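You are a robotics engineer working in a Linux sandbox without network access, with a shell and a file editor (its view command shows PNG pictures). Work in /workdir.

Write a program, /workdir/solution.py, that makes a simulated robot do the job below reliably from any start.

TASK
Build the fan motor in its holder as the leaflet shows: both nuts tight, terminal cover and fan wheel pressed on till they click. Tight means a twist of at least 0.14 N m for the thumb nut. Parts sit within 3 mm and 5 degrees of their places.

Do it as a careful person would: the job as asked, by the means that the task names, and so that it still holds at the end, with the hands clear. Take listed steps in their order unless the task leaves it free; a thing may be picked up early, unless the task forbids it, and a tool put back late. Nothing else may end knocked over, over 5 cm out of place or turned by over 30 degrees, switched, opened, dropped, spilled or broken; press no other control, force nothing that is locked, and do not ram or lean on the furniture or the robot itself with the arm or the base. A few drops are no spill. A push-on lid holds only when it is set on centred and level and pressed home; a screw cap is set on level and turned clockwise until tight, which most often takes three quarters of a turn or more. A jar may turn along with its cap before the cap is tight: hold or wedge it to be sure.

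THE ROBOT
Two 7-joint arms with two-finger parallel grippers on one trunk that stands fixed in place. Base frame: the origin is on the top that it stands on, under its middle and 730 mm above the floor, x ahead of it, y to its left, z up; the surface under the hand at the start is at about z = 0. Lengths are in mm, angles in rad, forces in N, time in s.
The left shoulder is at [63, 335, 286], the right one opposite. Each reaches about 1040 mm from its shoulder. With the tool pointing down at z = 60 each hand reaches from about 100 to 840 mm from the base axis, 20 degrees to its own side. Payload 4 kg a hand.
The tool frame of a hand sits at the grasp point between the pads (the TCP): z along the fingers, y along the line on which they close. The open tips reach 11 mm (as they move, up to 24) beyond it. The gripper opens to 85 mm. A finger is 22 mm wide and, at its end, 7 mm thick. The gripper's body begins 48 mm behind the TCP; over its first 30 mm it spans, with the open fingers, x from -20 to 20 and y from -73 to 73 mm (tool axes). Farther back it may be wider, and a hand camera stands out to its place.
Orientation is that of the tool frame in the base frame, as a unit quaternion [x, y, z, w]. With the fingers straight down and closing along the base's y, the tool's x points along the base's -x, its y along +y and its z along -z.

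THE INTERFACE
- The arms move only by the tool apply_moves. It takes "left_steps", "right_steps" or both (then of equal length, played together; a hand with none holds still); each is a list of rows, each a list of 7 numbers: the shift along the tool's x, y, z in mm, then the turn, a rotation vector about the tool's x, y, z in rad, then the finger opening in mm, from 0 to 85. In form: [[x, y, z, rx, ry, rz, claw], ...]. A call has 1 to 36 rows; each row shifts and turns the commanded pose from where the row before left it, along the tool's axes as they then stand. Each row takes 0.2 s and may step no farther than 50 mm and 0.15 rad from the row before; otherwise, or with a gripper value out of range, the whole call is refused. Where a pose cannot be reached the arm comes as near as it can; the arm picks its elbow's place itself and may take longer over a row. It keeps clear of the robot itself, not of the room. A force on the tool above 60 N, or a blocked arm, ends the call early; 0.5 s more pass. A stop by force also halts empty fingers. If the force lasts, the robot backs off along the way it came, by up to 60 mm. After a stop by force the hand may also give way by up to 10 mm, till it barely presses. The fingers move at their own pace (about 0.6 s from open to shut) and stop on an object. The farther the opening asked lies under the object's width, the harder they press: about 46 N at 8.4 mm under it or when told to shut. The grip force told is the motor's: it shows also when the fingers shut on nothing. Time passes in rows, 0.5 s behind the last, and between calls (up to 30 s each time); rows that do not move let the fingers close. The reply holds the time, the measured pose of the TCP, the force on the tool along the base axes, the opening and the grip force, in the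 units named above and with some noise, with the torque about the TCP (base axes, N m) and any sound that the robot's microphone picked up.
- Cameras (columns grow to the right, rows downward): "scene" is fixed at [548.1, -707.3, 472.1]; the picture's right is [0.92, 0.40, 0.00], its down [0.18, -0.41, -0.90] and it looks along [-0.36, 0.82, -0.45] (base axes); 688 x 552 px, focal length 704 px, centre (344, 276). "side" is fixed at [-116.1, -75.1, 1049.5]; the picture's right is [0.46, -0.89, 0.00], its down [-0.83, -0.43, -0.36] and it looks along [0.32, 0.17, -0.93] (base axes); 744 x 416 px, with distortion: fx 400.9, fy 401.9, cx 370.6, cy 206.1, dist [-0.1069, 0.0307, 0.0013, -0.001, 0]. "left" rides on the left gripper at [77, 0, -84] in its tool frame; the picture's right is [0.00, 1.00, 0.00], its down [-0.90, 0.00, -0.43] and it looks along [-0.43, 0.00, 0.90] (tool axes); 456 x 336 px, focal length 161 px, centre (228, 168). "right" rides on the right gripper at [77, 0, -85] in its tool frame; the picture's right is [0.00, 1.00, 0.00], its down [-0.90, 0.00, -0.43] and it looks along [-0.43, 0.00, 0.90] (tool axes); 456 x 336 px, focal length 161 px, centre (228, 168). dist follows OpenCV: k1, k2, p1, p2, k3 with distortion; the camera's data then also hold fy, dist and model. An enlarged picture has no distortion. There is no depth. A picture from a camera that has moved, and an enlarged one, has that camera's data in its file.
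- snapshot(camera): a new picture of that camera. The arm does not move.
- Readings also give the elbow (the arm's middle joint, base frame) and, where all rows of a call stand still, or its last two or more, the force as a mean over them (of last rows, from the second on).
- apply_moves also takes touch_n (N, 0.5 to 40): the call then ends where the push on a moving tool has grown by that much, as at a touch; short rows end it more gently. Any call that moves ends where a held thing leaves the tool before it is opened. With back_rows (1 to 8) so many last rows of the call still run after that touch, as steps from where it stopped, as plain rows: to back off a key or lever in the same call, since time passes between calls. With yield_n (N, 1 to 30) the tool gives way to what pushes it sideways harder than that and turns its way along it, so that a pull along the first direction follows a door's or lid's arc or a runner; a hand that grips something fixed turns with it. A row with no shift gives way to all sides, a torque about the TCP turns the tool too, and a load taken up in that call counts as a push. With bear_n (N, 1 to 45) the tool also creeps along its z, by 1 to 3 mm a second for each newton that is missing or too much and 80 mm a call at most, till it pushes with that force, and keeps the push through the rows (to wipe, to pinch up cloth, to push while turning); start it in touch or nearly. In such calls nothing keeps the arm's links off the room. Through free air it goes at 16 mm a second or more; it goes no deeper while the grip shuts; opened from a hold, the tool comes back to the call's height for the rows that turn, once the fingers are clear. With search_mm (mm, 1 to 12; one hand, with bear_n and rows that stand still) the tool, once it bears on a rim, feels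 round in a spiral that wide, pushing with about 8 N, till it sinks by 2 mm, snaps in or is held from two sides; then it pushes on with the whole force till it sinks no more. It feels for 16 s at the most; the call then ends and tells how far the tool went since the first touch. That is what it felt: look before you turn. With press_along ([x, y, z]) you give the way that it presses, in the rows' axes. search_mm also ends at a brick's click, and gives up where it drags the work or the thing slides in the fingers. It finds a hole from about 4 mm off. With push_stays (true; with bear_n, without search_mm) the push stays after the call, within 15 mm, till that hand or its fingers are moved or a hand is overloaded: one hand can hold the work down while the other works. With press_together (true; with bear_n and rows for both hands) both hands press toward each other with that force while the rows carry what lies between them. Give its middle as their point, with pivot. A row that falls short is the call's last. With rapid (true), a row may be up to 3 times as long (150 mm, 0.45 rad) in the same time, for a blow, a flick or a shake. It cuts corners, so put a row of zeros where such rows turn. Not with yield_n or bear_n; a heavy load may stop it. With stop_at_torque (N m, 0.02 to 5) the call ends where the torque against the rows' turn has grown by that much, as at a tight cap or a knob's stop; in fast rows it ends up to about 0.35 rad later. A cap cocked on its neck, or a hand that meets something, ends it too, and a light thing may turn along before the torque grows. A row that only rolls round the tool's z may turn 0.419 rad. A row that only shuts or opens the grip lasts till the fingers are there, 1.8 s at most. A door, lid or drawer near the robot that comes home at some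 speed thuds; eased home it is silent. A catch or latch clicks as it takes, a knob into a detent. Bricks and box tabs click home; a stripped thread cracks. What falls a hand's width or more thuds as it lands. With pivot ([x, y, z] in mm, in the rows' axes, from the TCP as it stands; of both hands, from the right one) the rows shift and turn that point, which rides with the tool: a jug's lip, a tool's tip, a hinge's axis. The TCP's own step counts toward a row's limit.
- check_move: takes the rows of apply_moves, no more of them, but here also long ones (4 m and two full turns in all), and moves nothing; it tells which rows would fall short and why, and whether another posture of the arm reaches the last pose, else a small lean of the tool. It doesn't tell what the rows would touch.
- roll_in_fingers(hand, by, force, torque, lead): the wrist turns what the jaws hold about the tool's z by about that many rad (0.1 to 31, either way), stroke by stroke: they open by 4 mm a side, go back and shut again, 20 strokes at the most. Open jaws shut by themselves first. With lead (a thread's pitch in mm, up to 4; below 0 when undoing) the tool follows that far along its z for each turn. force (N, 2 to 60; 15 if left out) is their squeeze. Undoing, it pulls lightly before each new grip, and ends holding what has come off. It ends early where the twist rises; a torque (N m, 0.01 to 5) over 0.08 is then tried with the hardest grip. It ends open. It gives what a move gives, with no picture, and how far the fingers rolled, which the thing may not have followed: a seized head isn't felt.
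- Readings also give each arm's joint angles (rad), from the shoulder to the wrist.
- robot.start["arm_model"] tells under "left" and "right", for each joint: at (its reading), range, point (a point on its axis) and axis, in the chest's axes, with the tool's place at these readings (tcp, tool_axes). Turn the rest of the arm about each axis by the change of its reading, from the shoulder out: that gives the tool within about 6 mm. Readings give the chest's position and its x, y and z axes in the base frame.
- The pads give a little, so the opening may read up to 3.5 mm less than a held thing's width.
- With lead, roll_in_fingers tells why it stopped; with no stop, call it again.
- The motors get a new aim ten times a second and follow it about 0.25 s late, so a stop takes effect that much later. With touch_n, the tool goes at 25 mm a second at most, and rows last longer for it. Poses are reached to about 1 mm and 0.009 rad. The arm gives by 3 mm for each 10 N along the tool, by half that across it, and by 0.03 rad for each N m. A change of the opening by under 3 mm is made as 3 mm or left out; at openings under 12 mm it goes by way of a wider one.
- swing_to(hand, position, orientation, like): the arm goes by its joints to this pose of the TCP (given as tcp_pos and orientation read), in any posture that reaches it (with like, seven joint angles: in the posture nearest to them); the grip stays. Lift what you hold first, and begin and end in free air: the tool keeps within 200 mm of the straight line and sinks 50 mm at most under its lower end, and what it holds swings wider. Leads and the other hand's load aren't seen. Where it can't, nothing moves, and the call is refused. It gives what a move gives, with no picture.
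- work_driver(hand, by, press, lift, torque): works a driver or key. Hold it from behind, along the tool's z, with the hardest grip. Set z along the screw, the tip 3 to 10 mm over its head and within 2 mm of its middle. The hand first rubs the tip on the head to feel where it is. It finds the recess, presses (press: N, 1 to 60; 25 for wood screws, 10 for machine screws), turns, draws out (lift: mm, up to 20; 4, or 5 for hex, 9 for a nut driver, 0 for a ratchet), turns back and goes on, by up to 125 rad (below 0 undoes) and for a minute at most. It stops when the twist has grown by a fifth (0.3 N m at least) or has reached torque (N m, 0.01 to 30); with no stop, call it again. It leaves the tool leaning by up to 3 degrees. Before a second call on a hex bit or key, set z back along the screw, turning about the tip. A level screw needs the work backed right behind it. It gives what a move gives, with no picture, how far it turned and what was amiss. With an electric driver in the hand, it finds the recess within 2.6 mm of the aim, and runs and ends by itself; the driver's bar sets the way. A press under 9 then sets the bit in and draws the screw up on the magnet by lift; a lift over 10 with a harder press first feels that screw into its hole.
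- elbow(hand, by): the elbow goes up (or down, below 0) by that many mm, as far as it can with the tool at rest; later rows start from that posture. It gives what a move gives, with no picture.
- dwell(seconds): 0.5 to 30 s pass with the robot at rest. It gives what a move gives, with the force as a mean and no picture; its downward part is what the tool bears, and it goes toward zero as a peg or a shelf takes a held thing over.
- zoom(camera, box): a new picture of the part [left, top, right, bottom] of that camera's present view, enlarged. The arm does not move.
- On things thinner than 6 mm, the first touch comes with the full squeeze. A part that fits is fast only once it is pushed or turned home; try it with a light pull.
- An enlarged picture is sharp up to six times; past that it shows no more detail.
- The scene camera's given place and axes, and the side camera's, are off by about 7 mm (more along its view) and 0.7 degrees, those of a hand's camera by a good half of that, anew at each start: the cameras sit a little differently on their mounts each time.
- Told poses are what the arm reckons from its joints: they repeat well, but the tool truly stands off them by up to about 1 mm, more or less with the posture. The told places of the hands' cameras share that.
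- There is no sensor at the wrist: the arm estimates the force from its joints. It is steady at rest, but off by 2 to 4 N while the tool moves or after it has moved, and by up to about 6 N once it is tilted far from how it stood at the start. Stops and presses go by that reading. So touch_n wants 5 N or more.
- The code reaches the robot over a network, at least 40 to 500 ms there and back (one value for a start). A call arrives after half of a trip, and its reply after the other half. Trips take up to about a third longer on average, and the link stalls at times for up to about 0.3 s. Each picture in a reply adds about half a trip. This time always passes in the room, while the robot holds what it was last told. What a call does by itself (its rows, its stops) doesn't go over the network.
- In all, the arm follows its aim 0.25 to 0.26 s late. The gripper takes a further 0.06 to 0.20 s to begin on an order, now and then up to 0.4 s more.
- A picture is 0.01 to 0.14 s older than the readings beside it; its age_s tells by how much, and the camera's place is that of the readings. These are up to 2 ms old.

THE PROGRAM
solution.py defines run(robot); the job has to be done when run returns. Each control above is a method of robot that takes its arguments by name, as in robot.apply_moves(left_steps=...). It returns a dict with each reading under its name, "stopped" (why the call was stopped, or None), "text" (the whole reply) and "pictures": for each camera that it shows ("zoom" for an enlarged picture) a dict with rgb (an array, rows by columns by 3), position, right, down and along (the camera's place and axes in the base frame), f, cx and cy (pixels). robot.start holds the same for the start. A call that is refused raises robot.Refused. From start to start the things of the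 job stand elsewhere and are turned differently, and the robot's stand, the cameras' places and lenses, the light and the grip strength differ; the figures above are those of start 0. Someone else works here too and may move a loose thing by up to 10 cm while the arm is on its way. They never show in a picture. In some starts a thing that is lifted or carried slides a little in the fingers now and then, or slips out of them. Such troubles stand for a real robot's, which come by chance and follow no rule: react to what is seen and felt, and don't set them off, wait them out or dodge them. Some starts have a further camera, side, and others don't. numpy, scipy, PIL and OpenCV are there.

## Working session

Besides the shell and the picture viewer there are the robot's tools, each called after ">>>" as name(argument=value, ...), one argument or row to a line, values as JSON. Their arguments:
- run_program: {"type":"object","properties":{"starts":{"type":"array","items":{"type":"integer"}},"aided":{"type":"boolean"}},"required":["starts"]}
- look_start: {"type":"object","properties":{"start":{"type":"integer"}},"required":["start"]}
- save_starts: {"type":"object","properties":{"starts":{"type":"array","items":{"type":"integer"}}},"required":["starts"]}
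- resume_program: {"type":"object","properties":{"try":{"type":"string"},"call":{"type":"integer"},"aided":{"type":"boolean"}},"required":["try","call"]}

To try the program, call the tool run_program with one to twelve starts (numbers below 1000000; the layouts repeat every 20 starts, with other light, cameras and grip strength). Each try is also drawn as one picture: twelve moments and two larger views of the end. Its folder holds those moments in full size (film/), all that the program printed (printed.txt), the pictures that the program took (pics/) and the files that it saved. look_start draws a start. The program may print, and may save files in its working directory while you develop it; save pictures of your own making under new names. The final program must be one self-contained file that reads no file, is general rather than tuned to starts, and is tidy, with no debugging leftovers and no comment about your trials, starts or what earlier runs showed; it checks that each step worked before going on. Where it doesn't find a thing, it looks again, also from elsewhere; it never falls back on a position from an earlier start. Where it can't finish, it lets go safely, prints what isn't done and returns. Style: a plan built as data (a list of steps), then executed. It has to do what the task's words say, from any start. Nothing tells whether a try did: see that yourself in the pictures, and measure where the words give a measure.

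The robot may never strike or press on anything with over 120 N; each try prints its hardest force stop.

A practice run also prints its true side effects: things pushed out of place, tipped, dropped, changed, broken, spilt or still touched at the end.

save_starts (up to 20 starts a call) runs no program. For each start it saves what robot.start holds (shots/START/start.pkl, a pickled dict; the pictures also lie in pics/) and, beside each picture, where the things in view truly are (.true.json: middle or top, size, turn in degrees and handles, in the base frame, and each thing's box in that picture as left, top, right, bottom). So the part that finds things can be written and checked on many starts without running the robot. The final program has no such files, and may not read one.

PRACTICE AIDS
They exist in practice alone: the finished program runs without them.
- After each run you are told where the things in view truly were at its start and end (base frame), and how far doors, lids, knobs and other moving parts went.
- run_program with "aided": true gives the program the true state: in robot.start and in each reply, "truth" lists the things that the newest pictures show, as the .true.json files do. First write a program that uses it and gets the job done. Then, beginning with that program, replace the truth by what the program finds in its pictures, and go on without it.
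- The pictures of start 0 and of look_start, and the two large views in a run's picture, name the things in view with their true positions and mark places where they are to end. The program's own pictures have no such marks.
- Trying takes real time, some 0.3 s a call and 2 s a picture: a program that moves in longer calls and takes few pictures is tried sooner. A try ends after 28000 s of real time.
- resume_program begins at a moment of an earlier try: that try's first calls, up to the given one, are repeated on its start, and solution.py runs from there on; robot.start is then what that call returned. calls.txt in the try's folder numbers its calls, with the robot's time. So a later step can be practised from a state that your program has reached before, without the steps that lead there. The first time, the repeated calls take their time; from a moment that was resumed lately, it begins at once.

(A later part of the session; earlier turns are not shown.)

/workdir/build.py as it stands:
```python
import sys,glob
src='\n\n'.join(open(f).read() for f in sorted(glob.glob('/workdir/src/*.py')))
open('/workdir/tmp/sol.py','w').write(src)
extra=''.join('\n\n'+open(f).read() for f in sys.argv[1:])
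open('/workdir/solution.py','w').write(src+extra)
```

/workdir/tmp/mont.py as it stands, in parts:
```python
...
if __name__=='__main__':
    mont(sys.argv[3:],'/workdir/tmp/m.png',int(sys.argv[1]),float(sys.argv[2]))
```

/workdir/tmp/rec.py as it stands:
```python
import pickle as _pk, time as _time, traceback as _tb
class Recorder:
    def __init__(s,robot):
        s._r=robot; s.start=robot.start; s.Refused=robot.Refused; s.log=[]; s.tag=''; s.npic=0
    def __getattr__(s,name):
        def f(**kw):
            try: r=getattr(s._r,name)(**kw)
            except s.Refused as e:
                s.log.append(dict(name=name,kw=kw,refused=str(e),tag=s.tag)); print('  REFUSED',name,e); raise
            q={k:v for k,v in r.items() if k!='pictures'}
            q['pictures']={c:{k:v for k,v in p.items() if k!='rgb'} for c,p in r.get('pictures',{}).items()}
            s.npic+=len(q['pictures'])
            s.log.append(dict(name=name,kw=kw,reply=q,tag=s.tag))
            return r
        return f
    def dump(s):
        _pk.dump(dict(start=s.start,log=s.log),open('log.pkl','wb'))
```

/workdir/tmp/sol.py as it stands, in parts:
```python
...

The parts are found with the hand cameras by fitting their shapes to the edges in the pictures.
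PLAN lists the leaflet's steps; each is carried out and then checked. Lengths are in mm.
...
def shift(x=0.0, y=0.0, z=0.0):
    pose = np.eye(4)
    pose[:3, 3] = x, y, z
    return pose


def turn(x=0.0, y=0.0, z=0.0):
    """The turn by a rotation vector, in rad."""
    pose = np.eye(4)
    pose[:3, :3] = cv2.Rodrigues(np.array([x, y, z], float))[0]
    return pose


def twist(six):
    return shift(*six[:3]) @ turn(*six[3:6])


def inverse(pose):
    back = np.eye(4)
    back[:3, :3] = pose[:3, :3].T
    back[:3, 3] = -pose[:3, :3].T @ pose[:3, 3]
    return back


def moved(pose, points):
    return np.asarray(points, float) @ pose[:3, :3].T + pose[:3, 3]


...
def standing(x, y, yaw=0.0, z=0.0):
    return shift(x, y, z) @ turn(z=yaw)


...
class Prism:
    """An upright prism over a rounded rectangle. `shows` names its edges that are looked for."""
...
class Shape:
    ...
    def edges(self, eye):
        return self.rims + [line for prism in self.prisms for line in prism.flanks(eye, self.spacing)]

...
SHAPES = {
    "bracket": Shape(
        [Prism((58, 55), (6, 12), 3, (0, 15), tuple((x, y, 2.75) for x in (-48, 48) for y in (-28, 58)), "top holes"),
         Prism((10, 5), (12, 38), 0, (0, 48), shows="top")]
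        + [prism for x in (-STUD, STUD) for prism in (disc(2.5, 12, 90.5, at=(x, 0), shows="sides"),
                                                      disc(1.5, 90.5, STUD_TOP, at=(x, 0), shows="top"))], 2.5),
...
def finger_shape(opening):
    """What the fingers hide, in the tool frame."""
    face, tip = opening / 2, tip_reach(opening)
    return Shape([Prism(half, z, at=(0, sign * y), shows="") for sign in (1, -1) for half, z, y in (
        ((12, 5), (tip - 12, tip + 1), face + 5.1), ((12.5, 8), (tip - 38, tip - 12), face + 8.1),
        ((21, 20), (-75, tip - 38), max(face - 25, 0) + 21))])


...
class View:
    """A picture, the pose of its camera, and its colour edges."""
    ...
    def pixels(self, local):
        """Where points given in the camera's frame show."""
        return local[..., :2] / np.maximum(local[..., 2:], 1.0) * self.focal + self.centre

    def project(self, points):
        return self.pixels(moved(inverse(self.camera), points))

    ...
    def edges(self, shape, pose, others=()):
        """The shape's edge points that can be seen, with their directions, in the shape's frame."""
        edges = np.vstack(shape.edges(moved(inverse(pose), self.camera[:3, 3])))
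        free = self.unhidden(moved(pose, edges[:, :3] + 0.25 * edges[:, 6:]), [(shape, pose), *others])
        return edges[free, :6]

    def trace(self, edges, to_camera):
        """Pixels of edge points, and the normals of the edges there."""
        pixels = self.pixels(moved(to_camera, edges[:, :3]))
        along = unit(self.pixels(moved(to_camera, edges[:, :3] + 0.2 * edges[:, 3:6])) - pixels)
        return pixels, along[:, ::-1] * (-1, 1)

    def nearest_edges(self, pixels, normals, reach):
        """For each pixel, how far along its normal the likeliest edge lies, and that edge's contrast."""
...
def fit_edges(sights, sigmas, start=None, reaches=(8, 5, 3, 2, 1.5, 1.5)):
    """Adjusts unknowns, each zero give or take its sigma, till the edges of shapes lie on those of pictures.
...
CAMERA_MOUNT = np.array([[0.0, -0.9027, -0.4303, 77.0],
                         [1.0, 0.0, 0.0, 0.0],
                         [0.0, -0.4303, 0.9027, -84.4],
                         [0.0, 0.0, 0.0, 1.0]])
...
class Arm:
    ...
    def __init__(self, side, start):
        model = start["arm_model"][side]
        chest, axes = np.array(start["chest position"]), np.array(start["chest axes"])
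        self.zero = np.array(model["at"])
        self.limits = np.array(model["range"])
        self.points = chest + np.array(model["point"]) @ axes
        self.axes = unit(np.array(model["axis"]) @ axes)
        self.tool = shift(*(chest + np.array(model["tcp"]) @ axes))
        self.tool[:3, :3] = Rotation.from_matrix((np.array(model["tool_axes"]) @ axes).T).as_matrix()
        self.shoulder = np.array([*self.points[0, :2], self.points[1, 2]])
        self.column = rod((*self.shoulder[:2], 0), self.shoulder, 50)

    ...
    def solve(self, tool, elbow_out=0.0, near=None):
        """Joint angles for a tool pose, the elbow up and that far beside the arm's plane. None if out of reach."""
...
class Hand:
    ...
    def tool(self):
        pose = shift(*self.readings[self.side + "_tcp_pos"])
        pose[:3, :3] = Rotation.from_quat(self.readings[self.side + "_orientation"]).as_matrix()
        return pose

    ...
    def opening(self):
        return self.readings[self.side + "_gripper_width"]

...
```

```bash
cd /workdir
cat > tmp/ld.py <<'E'
import pickle,glob,json,sys
sys.path.insert(0,'/workdir/tmp')
from sol import *
def load(run):
    d=pickle.load(open(run+'/log.pkl','rb'))
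    files=[f for f in sorted(glob.glob(run+'/pics/*.png'),key=lambda f:int(f.split('/')[-1].split('_')[0])) if not f.split('/')[-1].startswith('000_')]
    out=[];R=dict(d['start']);k=0
    for i,e in enumerate(d['log']):
        if 'reply' not in e: continue
        R.update({a:b for a,b in e['reply'].items() if a!='pictures'})
        for c,p in e['reply']['pictures'].items():
            p=dict(p);p['file']=files[k];k+=1
            side=e['kw'].get('camera')
            out.append(dict(pic=p,side=side,tag=e['tag'],R=dict(R),call=i+1,extra=e.get('extra')))
    return d,out
def told(p):
    T=shift(*p['position']);T[:3,:3]=Rotation.from_matrix(np.array([p[k] for k in('right','down','along')]).T).as_matrix();return T
def view(o,lens=np.eye(4),tcp=False):
    p=dict(o['pic']);p['rgb']=cv2.imread(p['file'])[:,:,::-1].copy()
    T=told(p)
    if o['side'] not in('left','right'): return View(p,T)
    tool=T@inverse(CAMERA_MOUNT)
    if tcp: tool[:3,3]=o['R'][o['side']+'_tcp_pos']
    v=View(p,tool@CAMERA_MOUNT@lens,[(finger_shape(o['R'][o['side']+'_gripper_width']),tool)]);v.tool=tool;return v
def draw(v,items,scale=1,gamma=0.7,text=''):
    im=(255*(v.rgb[:,:,::-1]/255.)**gamma).astype(np.uint8)
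    im=cv2.resize(im,None,fx=scale,fy=scale,interpolation=cv2.INTER_CUBIC)
    for it in items:
        shape,pose=it[:2]
        e=v.edges(shape,pose,it[2] if len(it)>2 else ())
        for u in (v.project(moved(pose,e[:,:3]))+0.5)*scale-0.5:
            cv2.circle(im,(int(u[0]*16),int(u[1]*16)),14 if scale>1 else 8,(255,0,255),-1,cv2.LINE_AA,4)
    if text: cv2.putText(im,text,(3,14),0,0.45,(0,255,255),1)
    return im
def truth(layout):
    T={}
    for f in sorted(glob.glob(f'/workdir/shots/{layout%20}/pics/*.true.json')):
        for t in json.load(open(f))['things']: T[(t['name'],tuple(t['centre']))]=t
    out=[]
    for t in T.values():
        k=t['name'].split()[-1].replace('wheel','fan')
        if k in SHAPES:
            P=standing(*t['centre'][:2],np.radians(t['yaw']))
            if k=='stator': P=P@shift(y=-19)
            if k=='bracket': P=P@shift(y=-15)
            out.append((k,P))
    return out
def mont(ims,cols,out='/workdir/tmp/m.png'):
    ims=list(ims)
    while len(ims)%cols: ims.append(np.zeros_like(ims[0]))
    cv2.imwrite(out,np.vstack([np.hstack(ims[i:i+cols]) for i in range(0,len(ims),cols)]))
np.set_printoptions(precision=2,suppress=True,linewidth=170)
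E
cd tmp; cat > cal.py <<'E'
from ld import *
def calib(obs,B0,tcp=False,zs=0.7):
    V=[view(o,tcp=tcp) for o in obs]; S=SHAPES['bracket']
    # coarse: each view on its own
    def sight(v): return (v,S,(),lambda x,v=v: inverse(v.camera@twist(x[:6]))@B0@twist(x[6:]))
    sig=[5,5,5,.01,.01,.01,3,3,zs,.002,.002,.02]
    f=fit_edges([sight(v) for v in V],sig,reaches=(20,14,10,8,5,3,2,2,1.5,1.5))
    return f,V
if __name__=='__main__':
  ims=[]
  for run,b in (('008_start2',(339,60)),('008_start4',(339,110))):
    d,obs=load('../runs/'+run); B0=standing(*b,-np.pi/2)
    for side in('left','right'):
        oo=[o for o in obs if o['tag']=='calib' and o['side']==side]
        for tcp in (False,True):
            f,V=calib(oo,B0,tcp)
            x=f.values; lens=twist(x[:6]);B=B0@twist(x[6:])
            print(run,side,'tcp' if tcp else 'cam',len(oo),'lens',x[:3],np.degrees(x[3:6]),'B',B[:3,3],np.degrees(x[9:]),'sup',round(f.support,2))
            res=[]
            for o in oo:
                v=view(o,lens,tcp); g=fit_edges([(v,SHAPES['bracket'],(),lambda x:inverse(v.camera)@shift(*x[:3])@B@turn(*x[3:]))],[2,2,2,1e-5,1e-5,.01]); res.append(g.values[:3])
                if run=='008_start2' and side=='left' and not tcp: ims.append(draw(v,[(SHAPES['bracket'],B)]))
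            print('   ',' '.join(str(r) for r in res))
  d,obs=load('../runs/008_start2')
  mont(ims[:6]+[draw(view(o),[]) for o in obs[:6]],3)
E
python3 cal.py
```

```text
008_start2 left cam 7 lens [-1.4   0.09  6.52] [-0.03 -0.07 -0.15] B [339.7   60.1    2.21] [ 0.   -0.03 -0.02] sup 0.83
    [-0.04 -0.58  0.04] [ 0.08 -0.03  0.9 ] [ 0.03  0.09 -0.07] [ 0.01 -0.32  0.15] [-0.02  0.07  0.11] [-0.04  0.46  0.35] [-0.09 -0.3   0.68]
008_start2 left tcp 7 lens [-1.41  0.43  6.62] [-0.   -0.03 -0.22] B [339.23  59.84   2.05] [ 0.   -0.01  0.03] sup 0.82
    [ 0.01 -0.49  0.01] [-0.03  0.37  0.44] [ 0.05  0.03 -0.08] [ 0.04 -0.   -0.06] [-0.13  0.62 -0.1 ] [0.11 0.31 0.21] [-0.12 -0.21  0.58]
008_start2 right cam 7 lens [0.04 4.63 3.75] [ 0.35 -0.22  0.33] B [338.63  60.22   1.7 ] [ 0.02 -0.05  0.  ] sup 0.85
    [-0.18 -0.18  0.45] [0.14 0.67 1.11] [0.24 0.08 0.26] [-0.04 -0.51  0.23] [-0.09  0.23  0.26] [-0.   -0.04  0.17] [-0.01 -0.21  0.67]
008_start2 right tcp 7 lens [0.   4.84 3.9 ] [ 0.49 -0.2   0.29] B [339.04  59.54   2.46] [ 0.03 -0.06  0.04] sup 0.9
    [-0.13 -0.12  0.09] [0.11 0.1  0.55] [0.18 0.11 0.22] [-0.04 -0.18  0.24] [-0.01  0.33  0.48] [-0.16 -0.09  0.42] [ 0.01 -0.17  0.42]
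008_start4 left cam 7 lens [-1.03 -2.6   1.27] [-0.21  0.42  0.32] B [339.46 109.91   3.05] [ 0.01  0.03 -0.07] sup 0.86
    [ 0.   -0.15  0.28] [-0.03  0.55  0.57] [0.22 0.06 0.43] [-0.15 -0.12  0.57] [0.1  0.15 0.23] [-0.17 -0.11  0.44] [-0.   -0.34  0.31]
008_start4 left tcp 7 lens [-1.14 -2.13  1.35] [-0.15  0.49  0.23] B [339.08 109.81   2.54] [0.02 0.03 0.03] sup 0.86
    [-0.27 -0.31  0.2 ] [0.06 0.14 0.12] [0.32 0.   0.15] [ 0.01 -0.09  0.21] [-0.12  0.21  0.63] [-0.17  0.01  0.63] [-0.03 -0.14  0.34]
008_start4 right cam 7 lens [ 1.04 -0.08  2.21] [ 0.32 -0.12  0.22] B [338.68 110.47   2.09] [-0.    0.03  0.04] sup 0.92
    [-0.13 -0.14  0.19] [-0.08  0.37  0.28] [ 0.24 -0.09  0.2 ] [ 0.03  0.04 -0.03] [-0.08  0.08  0.16] [0.03 0.21 0.37] [-0.01 -0.06  0.38]
008_start4 right tcp 7 lens [0.94 0.2  3.13] [ 0.41 -0.1   0.29] B [339.16 109.89   1.66] [-0.    0.   -0.05] sup 0.92
    [ 0.01 -0.24  0.18] [-0.09  0.24  0.28] [0.07 0.   0.09] [ 0.04 -0.13  0.1 ] [-0.07  0.19  0.11] [0.09 0.06 0.25] [-0.14 -0.09  0.6 ]
```

View /workdir/tmp/m.png

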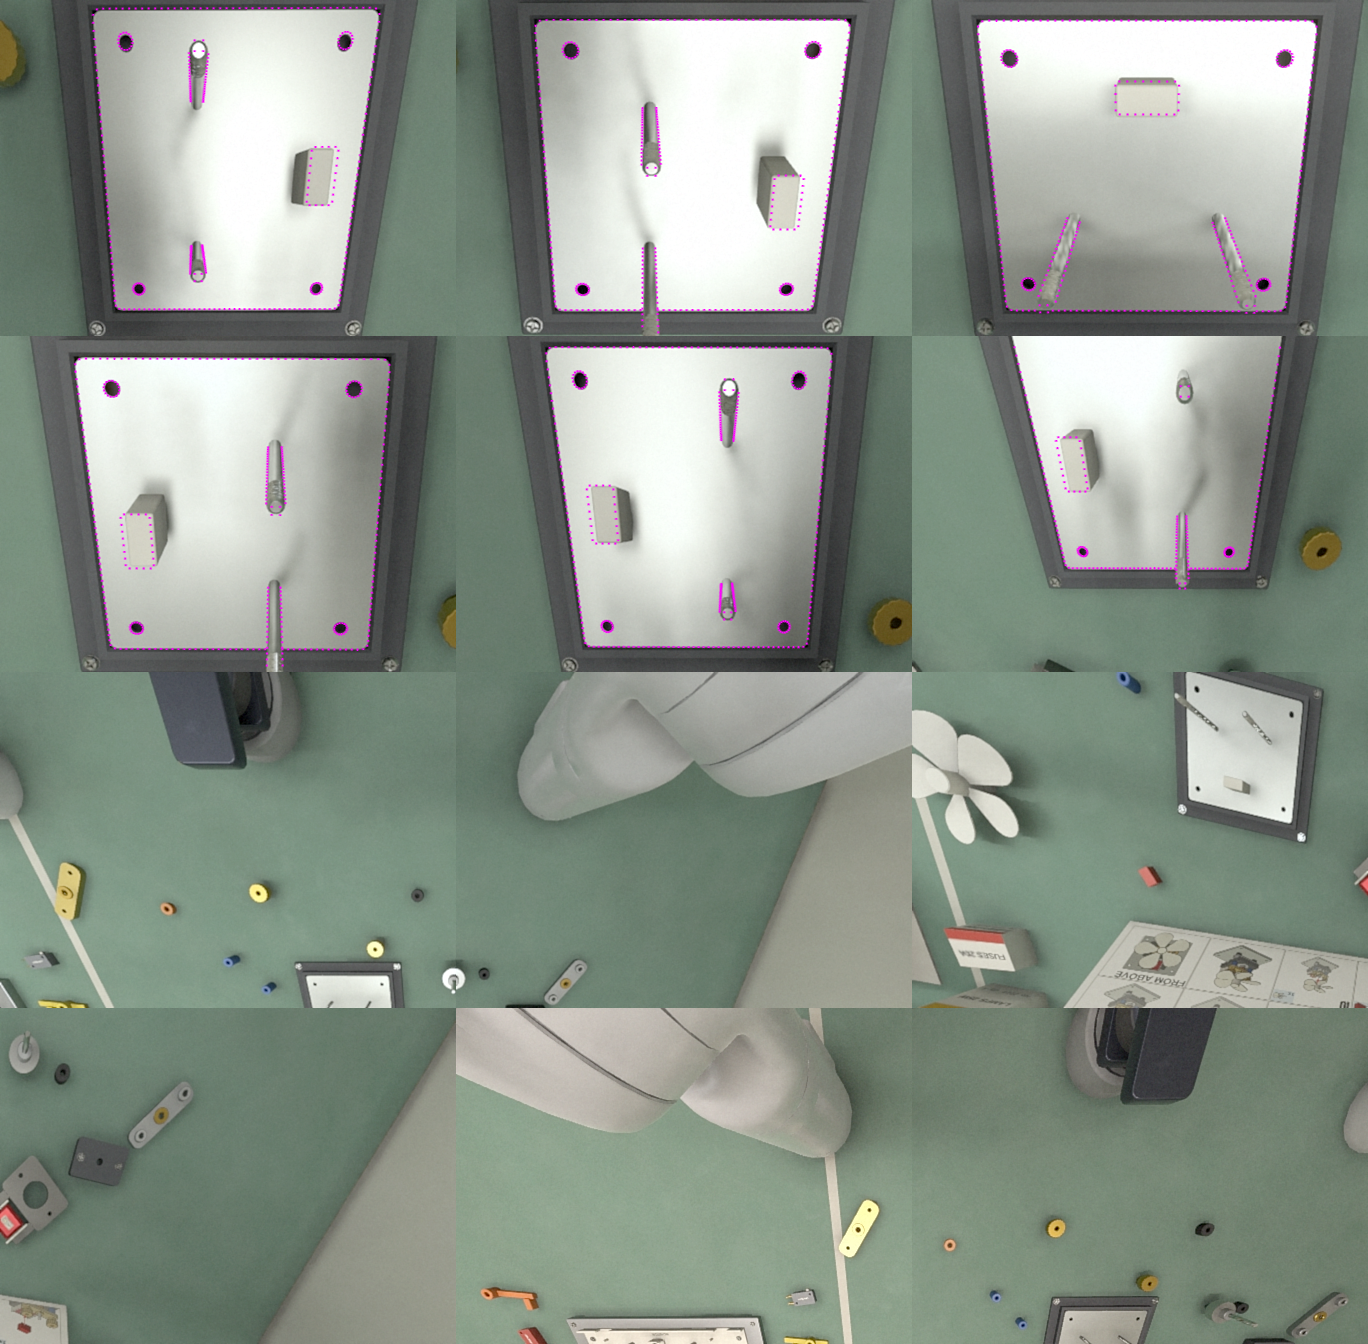

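```bash
cd /workdir/tmp; cat > dims.py <<'E'
from ld import *
import sol,copy
from cal import calib
def loopshape(loop):
    s=copy.copy(SHAPES['bush']); s.prisms=[Prism((.01,.01),(-50,-49),shows='')]; s.rims=[loop]; return s
def refine(shape,views,reaches=(5,4,3,2,2,1.5,1.5),zs=1.0):
    "views: (view,pose). Alternates between view poses and rim sizes."
    rims=[r.copy() for r in shape.rims]; out=[]
    n=len(rims); nv=len(views)
    cs=[(r[:,:3].max(0)+r[:,:3].min(0))/2 for r in rims]; hs=[(r[:,:3].max(0)-r[:,:3].min(0))/2 for r in rims]
    J=[];
    x=np.zeros(5*n+4*nv); sig=np.r_[np.tile([1,1,.7,.7,zs],n),np.tile([.4,.4,.25,.01],nv)]
    def aff(k,a):
        A=np.eye(4);A[0,0]=1+a[0]/hs[k][0];A[1,1]=1+a[1]/hs[k][1]
        return shift(*(cs[k]+a[2:5]))@A@shift(*-cs[k])
    vis={}
    for reach in reaches:
        H=np.diag(1/sig**2);g=-x/sig**2;sup=np.zeros((n,2))
        for j,(v,P) in enumerate(views):
            iv=inverse(v.camera)
            for k in range(n):
                idx=np.r_[5*k:5*k+5,5*n+4*j:5*n+4*j+4]
                f=lambda a: iv@shift(*a[5:8])@P@turn(z=a[8])@aff(k,a[:5])
                if (j,k) not in vis: vis[j,k]=v.edges(loopshape(rims[k]),P,[(shape,P)])
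                e=vis[j,k]
                if not len(e): continue
                a=x[idx];px,nr=v.trace(e,f(a));off,con=v.nearest_edges(px,nr,reach)
                S=np.stack([((v.pixels(moved(f(a+1e-3*np.eye(9)[i]),e[:,:3]))-px)*nr).sum(1)*1e3 for i in range(9)],1)
                w=np.clip((con-.025)/.08,0,1)/(1+(off/(.5*reach))**2)**2
                H[np.ix_(idx,idx)]+=S.T@(S*w[:,None]);g[idx]+=S.T@(w*off);sup[k]+=[w.sum(),len(w)]
        x+=np.linalg.solve(H,g)
    for k in range(n):
        a=x[5*k:5*k+5]
        ex=0
        print(f'  rim{k} c{cs[k]} h{hs[k][:2]} d_half{a[:2]} d_c{a[2:4]} dz {a[4]:.2f} sup {sup[k,0]/max(sup[k,1],1):.2f} n{int(sup[k,1])}')
    return x
def lenses():
    L={}
    for run,b in (('008_start2',(339,60)),('008_start4',(339,110))):
        d,obs=load('../runs/'+run); B0=standing(*b,-np.pi/2)
        for side in('left','right'):
            oo=[o for o in obs if o['tag']=='calib' and o['side']==side]
            f,V=calib(oo,B0,True,zs=2); x=f.values
            L[run,side]=(twist(x[:6]),B0@twist(x[6:]),oo,obs); print(run,side,x[:3],np.degrees(x[3:6]),x[6:9],round(f.support,2))
    return L
if __name__=='__main__':
    L=lenses(); pickle.dump(L,open('lens.pkl','wb'))
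    refine(SHAPES['bracket'],[(view(o,l,True),B) for l,B,oo,_ in L.values() for o in oo],zs=2)
E
cd ..; sed -i 's/Prism((58, 55), (6, 12), 3/Prism((58, 55), (6, 14), 3/; s/Prism((10, 5), (12, 38), 0, (0, 48)/Prism((10, 5), (14, 40), 0, (0, 47)/; s/disc(2.5, 12, 90.5/disc(2.5, 14, 90.5/' src/b_shapes.py; python3 build.py; cd tmp; python3 dims.py
```

```text
008_start2 left [-1.38  0.81  5.94] [ 0.02 -0.04 -0.21] [0.13 0.22 0.79] 0.86
008_start2 right [0.01 5.09 3.63] [ 0.52 -0.21  0.3 ] [0.44 0.04 0.8 ] 0.95
008_start4 left [-1.17 -1.42  1.04] [-0.04  0.49  0.24] [0.12 0.09 1.04] 0.92
008_start4 right [0.91 0.31 2.87] [ 0.41 -0.09  0.29] [ 0.1   0.16 -0.08] 0.97
  rim0 c[ 0. 15. 14.] h[58. 55.] d_half[0.13 0.13] d_c[-0.   -0.01] dz -0.23 sup 0.84 n4742
  rim1 c[-48. -28.  14.] h[2.7 2.7] d_half[-0.17 -0.18] d_c[0.07 0.1 ] dz -0.34 sup 0.79 n448
  rim2 c[-48.  58.  14.] h[2.7 2.7] d_half[-0.16 -0.22] d_c[ 0.09 -0.15] dz -0.32 sup 0.79 n448
  rim3 c[ 48. -28.  14.] h[2.7 2.7] d_half[-0.17 -0.22] d_c[-0.16  0.05] dz -0.36 sup 0.76 n384
  rim4 c[48. 58. 14.] h[2.7 2.7] d_half[-0.21 -0.21] d_c[-0.13 -0.15] dz -0.36 sup 0.78 n384
  rim5 c[ 0. 47. 40.] h[10.  5.] d_half[-0.01 -0.1 ] d_c[-0.09 -0.12] dz -0.59 sup 0.69 n672
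  rim6 c[-28.   0.  92.] h[1.06 1.06] d_half[0.03 0.03] d_c[0.08 0.01] dz -0.66 sup 0.60 n96
  rim7 c[28.  0. 92.] h[1.06 1.06] d_half[0.05 0.05] d_c[-0.18 -0.01] dz -0.63 sup 0.65 n96
```

```bash
cd /workdir && ls -la . src tmp runs && cat build.py
```

```text
.:
total 68
drwxr-xr-x  8 agent agent  4096 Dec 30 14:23 .
drwxr-xr-x 22 root  root   4096 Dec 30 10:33 ..
-rw-r--r--  1 agent agent   248 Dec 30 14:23 build.py
drwxr-xr-x  2 agent agent  4096 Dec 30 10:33 pics
drwxr-xr-x 10 agent agent  4096 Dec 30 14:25 runs
drwxr-xr-x 22 agent agent  4096 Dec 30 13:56 shots
-rw-r--r--  1 agent agent 26957 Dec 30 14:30 solution.py
drwxr-xr-x  2 agent agent  4096 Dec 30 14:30 src
drwxr-xr-x  3 agent agent  4096 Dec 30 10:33 start0
drwxr-xr-x  2 agent agent  4096 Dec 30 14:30 tmp

runs:
total 40
drwxr-xr-x 10 agent agent 4096 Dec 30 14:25 .
drwxr-xr-x  8 agent agent 4096 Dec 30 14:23 ..
drwxr-xr-x  4 agent agent 4096 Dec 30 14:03 002_start0
drwxr-xr-x  4 agent agent 4096 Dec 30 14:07 003_start0
drwxr-xr-x  4 agent agent 4096 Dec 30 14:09 004_start0
drwxr-xr-x  4 agent agent 4096 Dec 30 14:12 005_start0
drwxr-xr-x  4 agent agent 4096 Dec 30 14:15 006_start0
drwxr-xr-x  4 agent agent 4096 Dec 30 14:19 007_start0
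drwxr-xr-x  4 agent agent 4096 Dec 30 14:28 008_start2
drwxr-xr-x  4 agent agent 4096 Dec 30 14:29 008_start4

src:
total 44
drwxr-xr-x 2 agent agent 4096 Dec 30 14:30 .
drwxr-xr-x 8 agent agent 4096 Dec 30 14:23 ..
-rw-r--r-- 1 agent agent 1807 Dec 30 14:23 a_geometry.py
-rw-r--r-- 1 agent agent 8455 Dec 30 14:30 b_shapes.py
-rw-r--r-- 1 agent agent 6605 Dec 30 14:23 c_vision.py
-rw-r--r-- 1 agent agent 5990 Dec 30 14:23 d_arms.py
-rw-r--r-- 1 agent agent 4092 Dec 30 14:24 e_hands.py

tmp:
total 26280
drwxr-xr-x 2 agent agent    4096 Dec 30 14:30 .
drwxr-xr-x 8 agent agent    4096 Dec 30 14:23 ..
-rw-r--r-- 1 agent agent    2633 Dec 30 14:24 c1.py
-rw-r--r-- 1 agent agent    1397 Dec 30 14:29 cal.py
-rw-r--r-- 1 agent agent    2623 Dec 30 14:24 collect.py
-rw-r--r-- 1 agent agent    2478 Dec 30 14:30 dims.py
-rw-r--r-- 1 agent agent    2556 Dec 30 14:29 ld.py
-rw-r--r-- 1 agent agent 1814490 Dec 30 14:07 leaf0.png
-rw-r--r-- 1 agent agent 1965072 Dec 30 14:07 leaf1.png
-rw-r--r-- 1 agent agent 1914927 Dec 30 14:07 leaf2.png
-rw-r--r-- 1 agent agent 6272889 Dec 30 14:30 lens.pkl
-rw-r--r-- 1 agent agent 2406823 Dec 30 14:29 m.png
-rw-r--r-- 1 agent agent 1490303 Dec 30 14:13 m1.png
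-rw-r--r-- 1 agent agent     734 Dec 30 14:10 mont.py
-rw-r--r-- 1 agent agent     828 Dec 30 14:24 rec.py
-rw-r--r-- 1 agent agent    1884 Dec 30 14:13 rect.py
-rw-r--r-- 1 agent agent     939 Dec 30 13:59 sheet.py
-rw-r--r-- 1 agent agent 2191254 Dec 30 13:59 sheet0.png
-rw-r--r-- 1 agent agent 2257059 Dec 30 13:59 sheet12.png
-rw-r--r-- 1 agent agent 2198419 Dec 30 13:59 sheet16.png
-rw-r--r-- 1 agent agent 2179682 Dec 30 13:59 sheet4.png
-rw-r--r-- 1 agent agent 2122747 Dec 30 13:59 sheet8.png
-rw-r--r-- 1 agent agent   26957 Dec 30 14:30 sol.py
-rw-r--r-- 1 agent agent    2818 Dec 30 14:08 xlib.py
import sys,glob
src='\n\n'.join(open(f).read() for f in sorted(glob.glob('/workdir/src/*.py')))
open('/workdir/tmp/sol.py','w').write(src)
extra=''.join('\n\n'+open(f).read() for f in sys.argv[1:])
open('/workdir/solution.py','w').write(src+extra)
```

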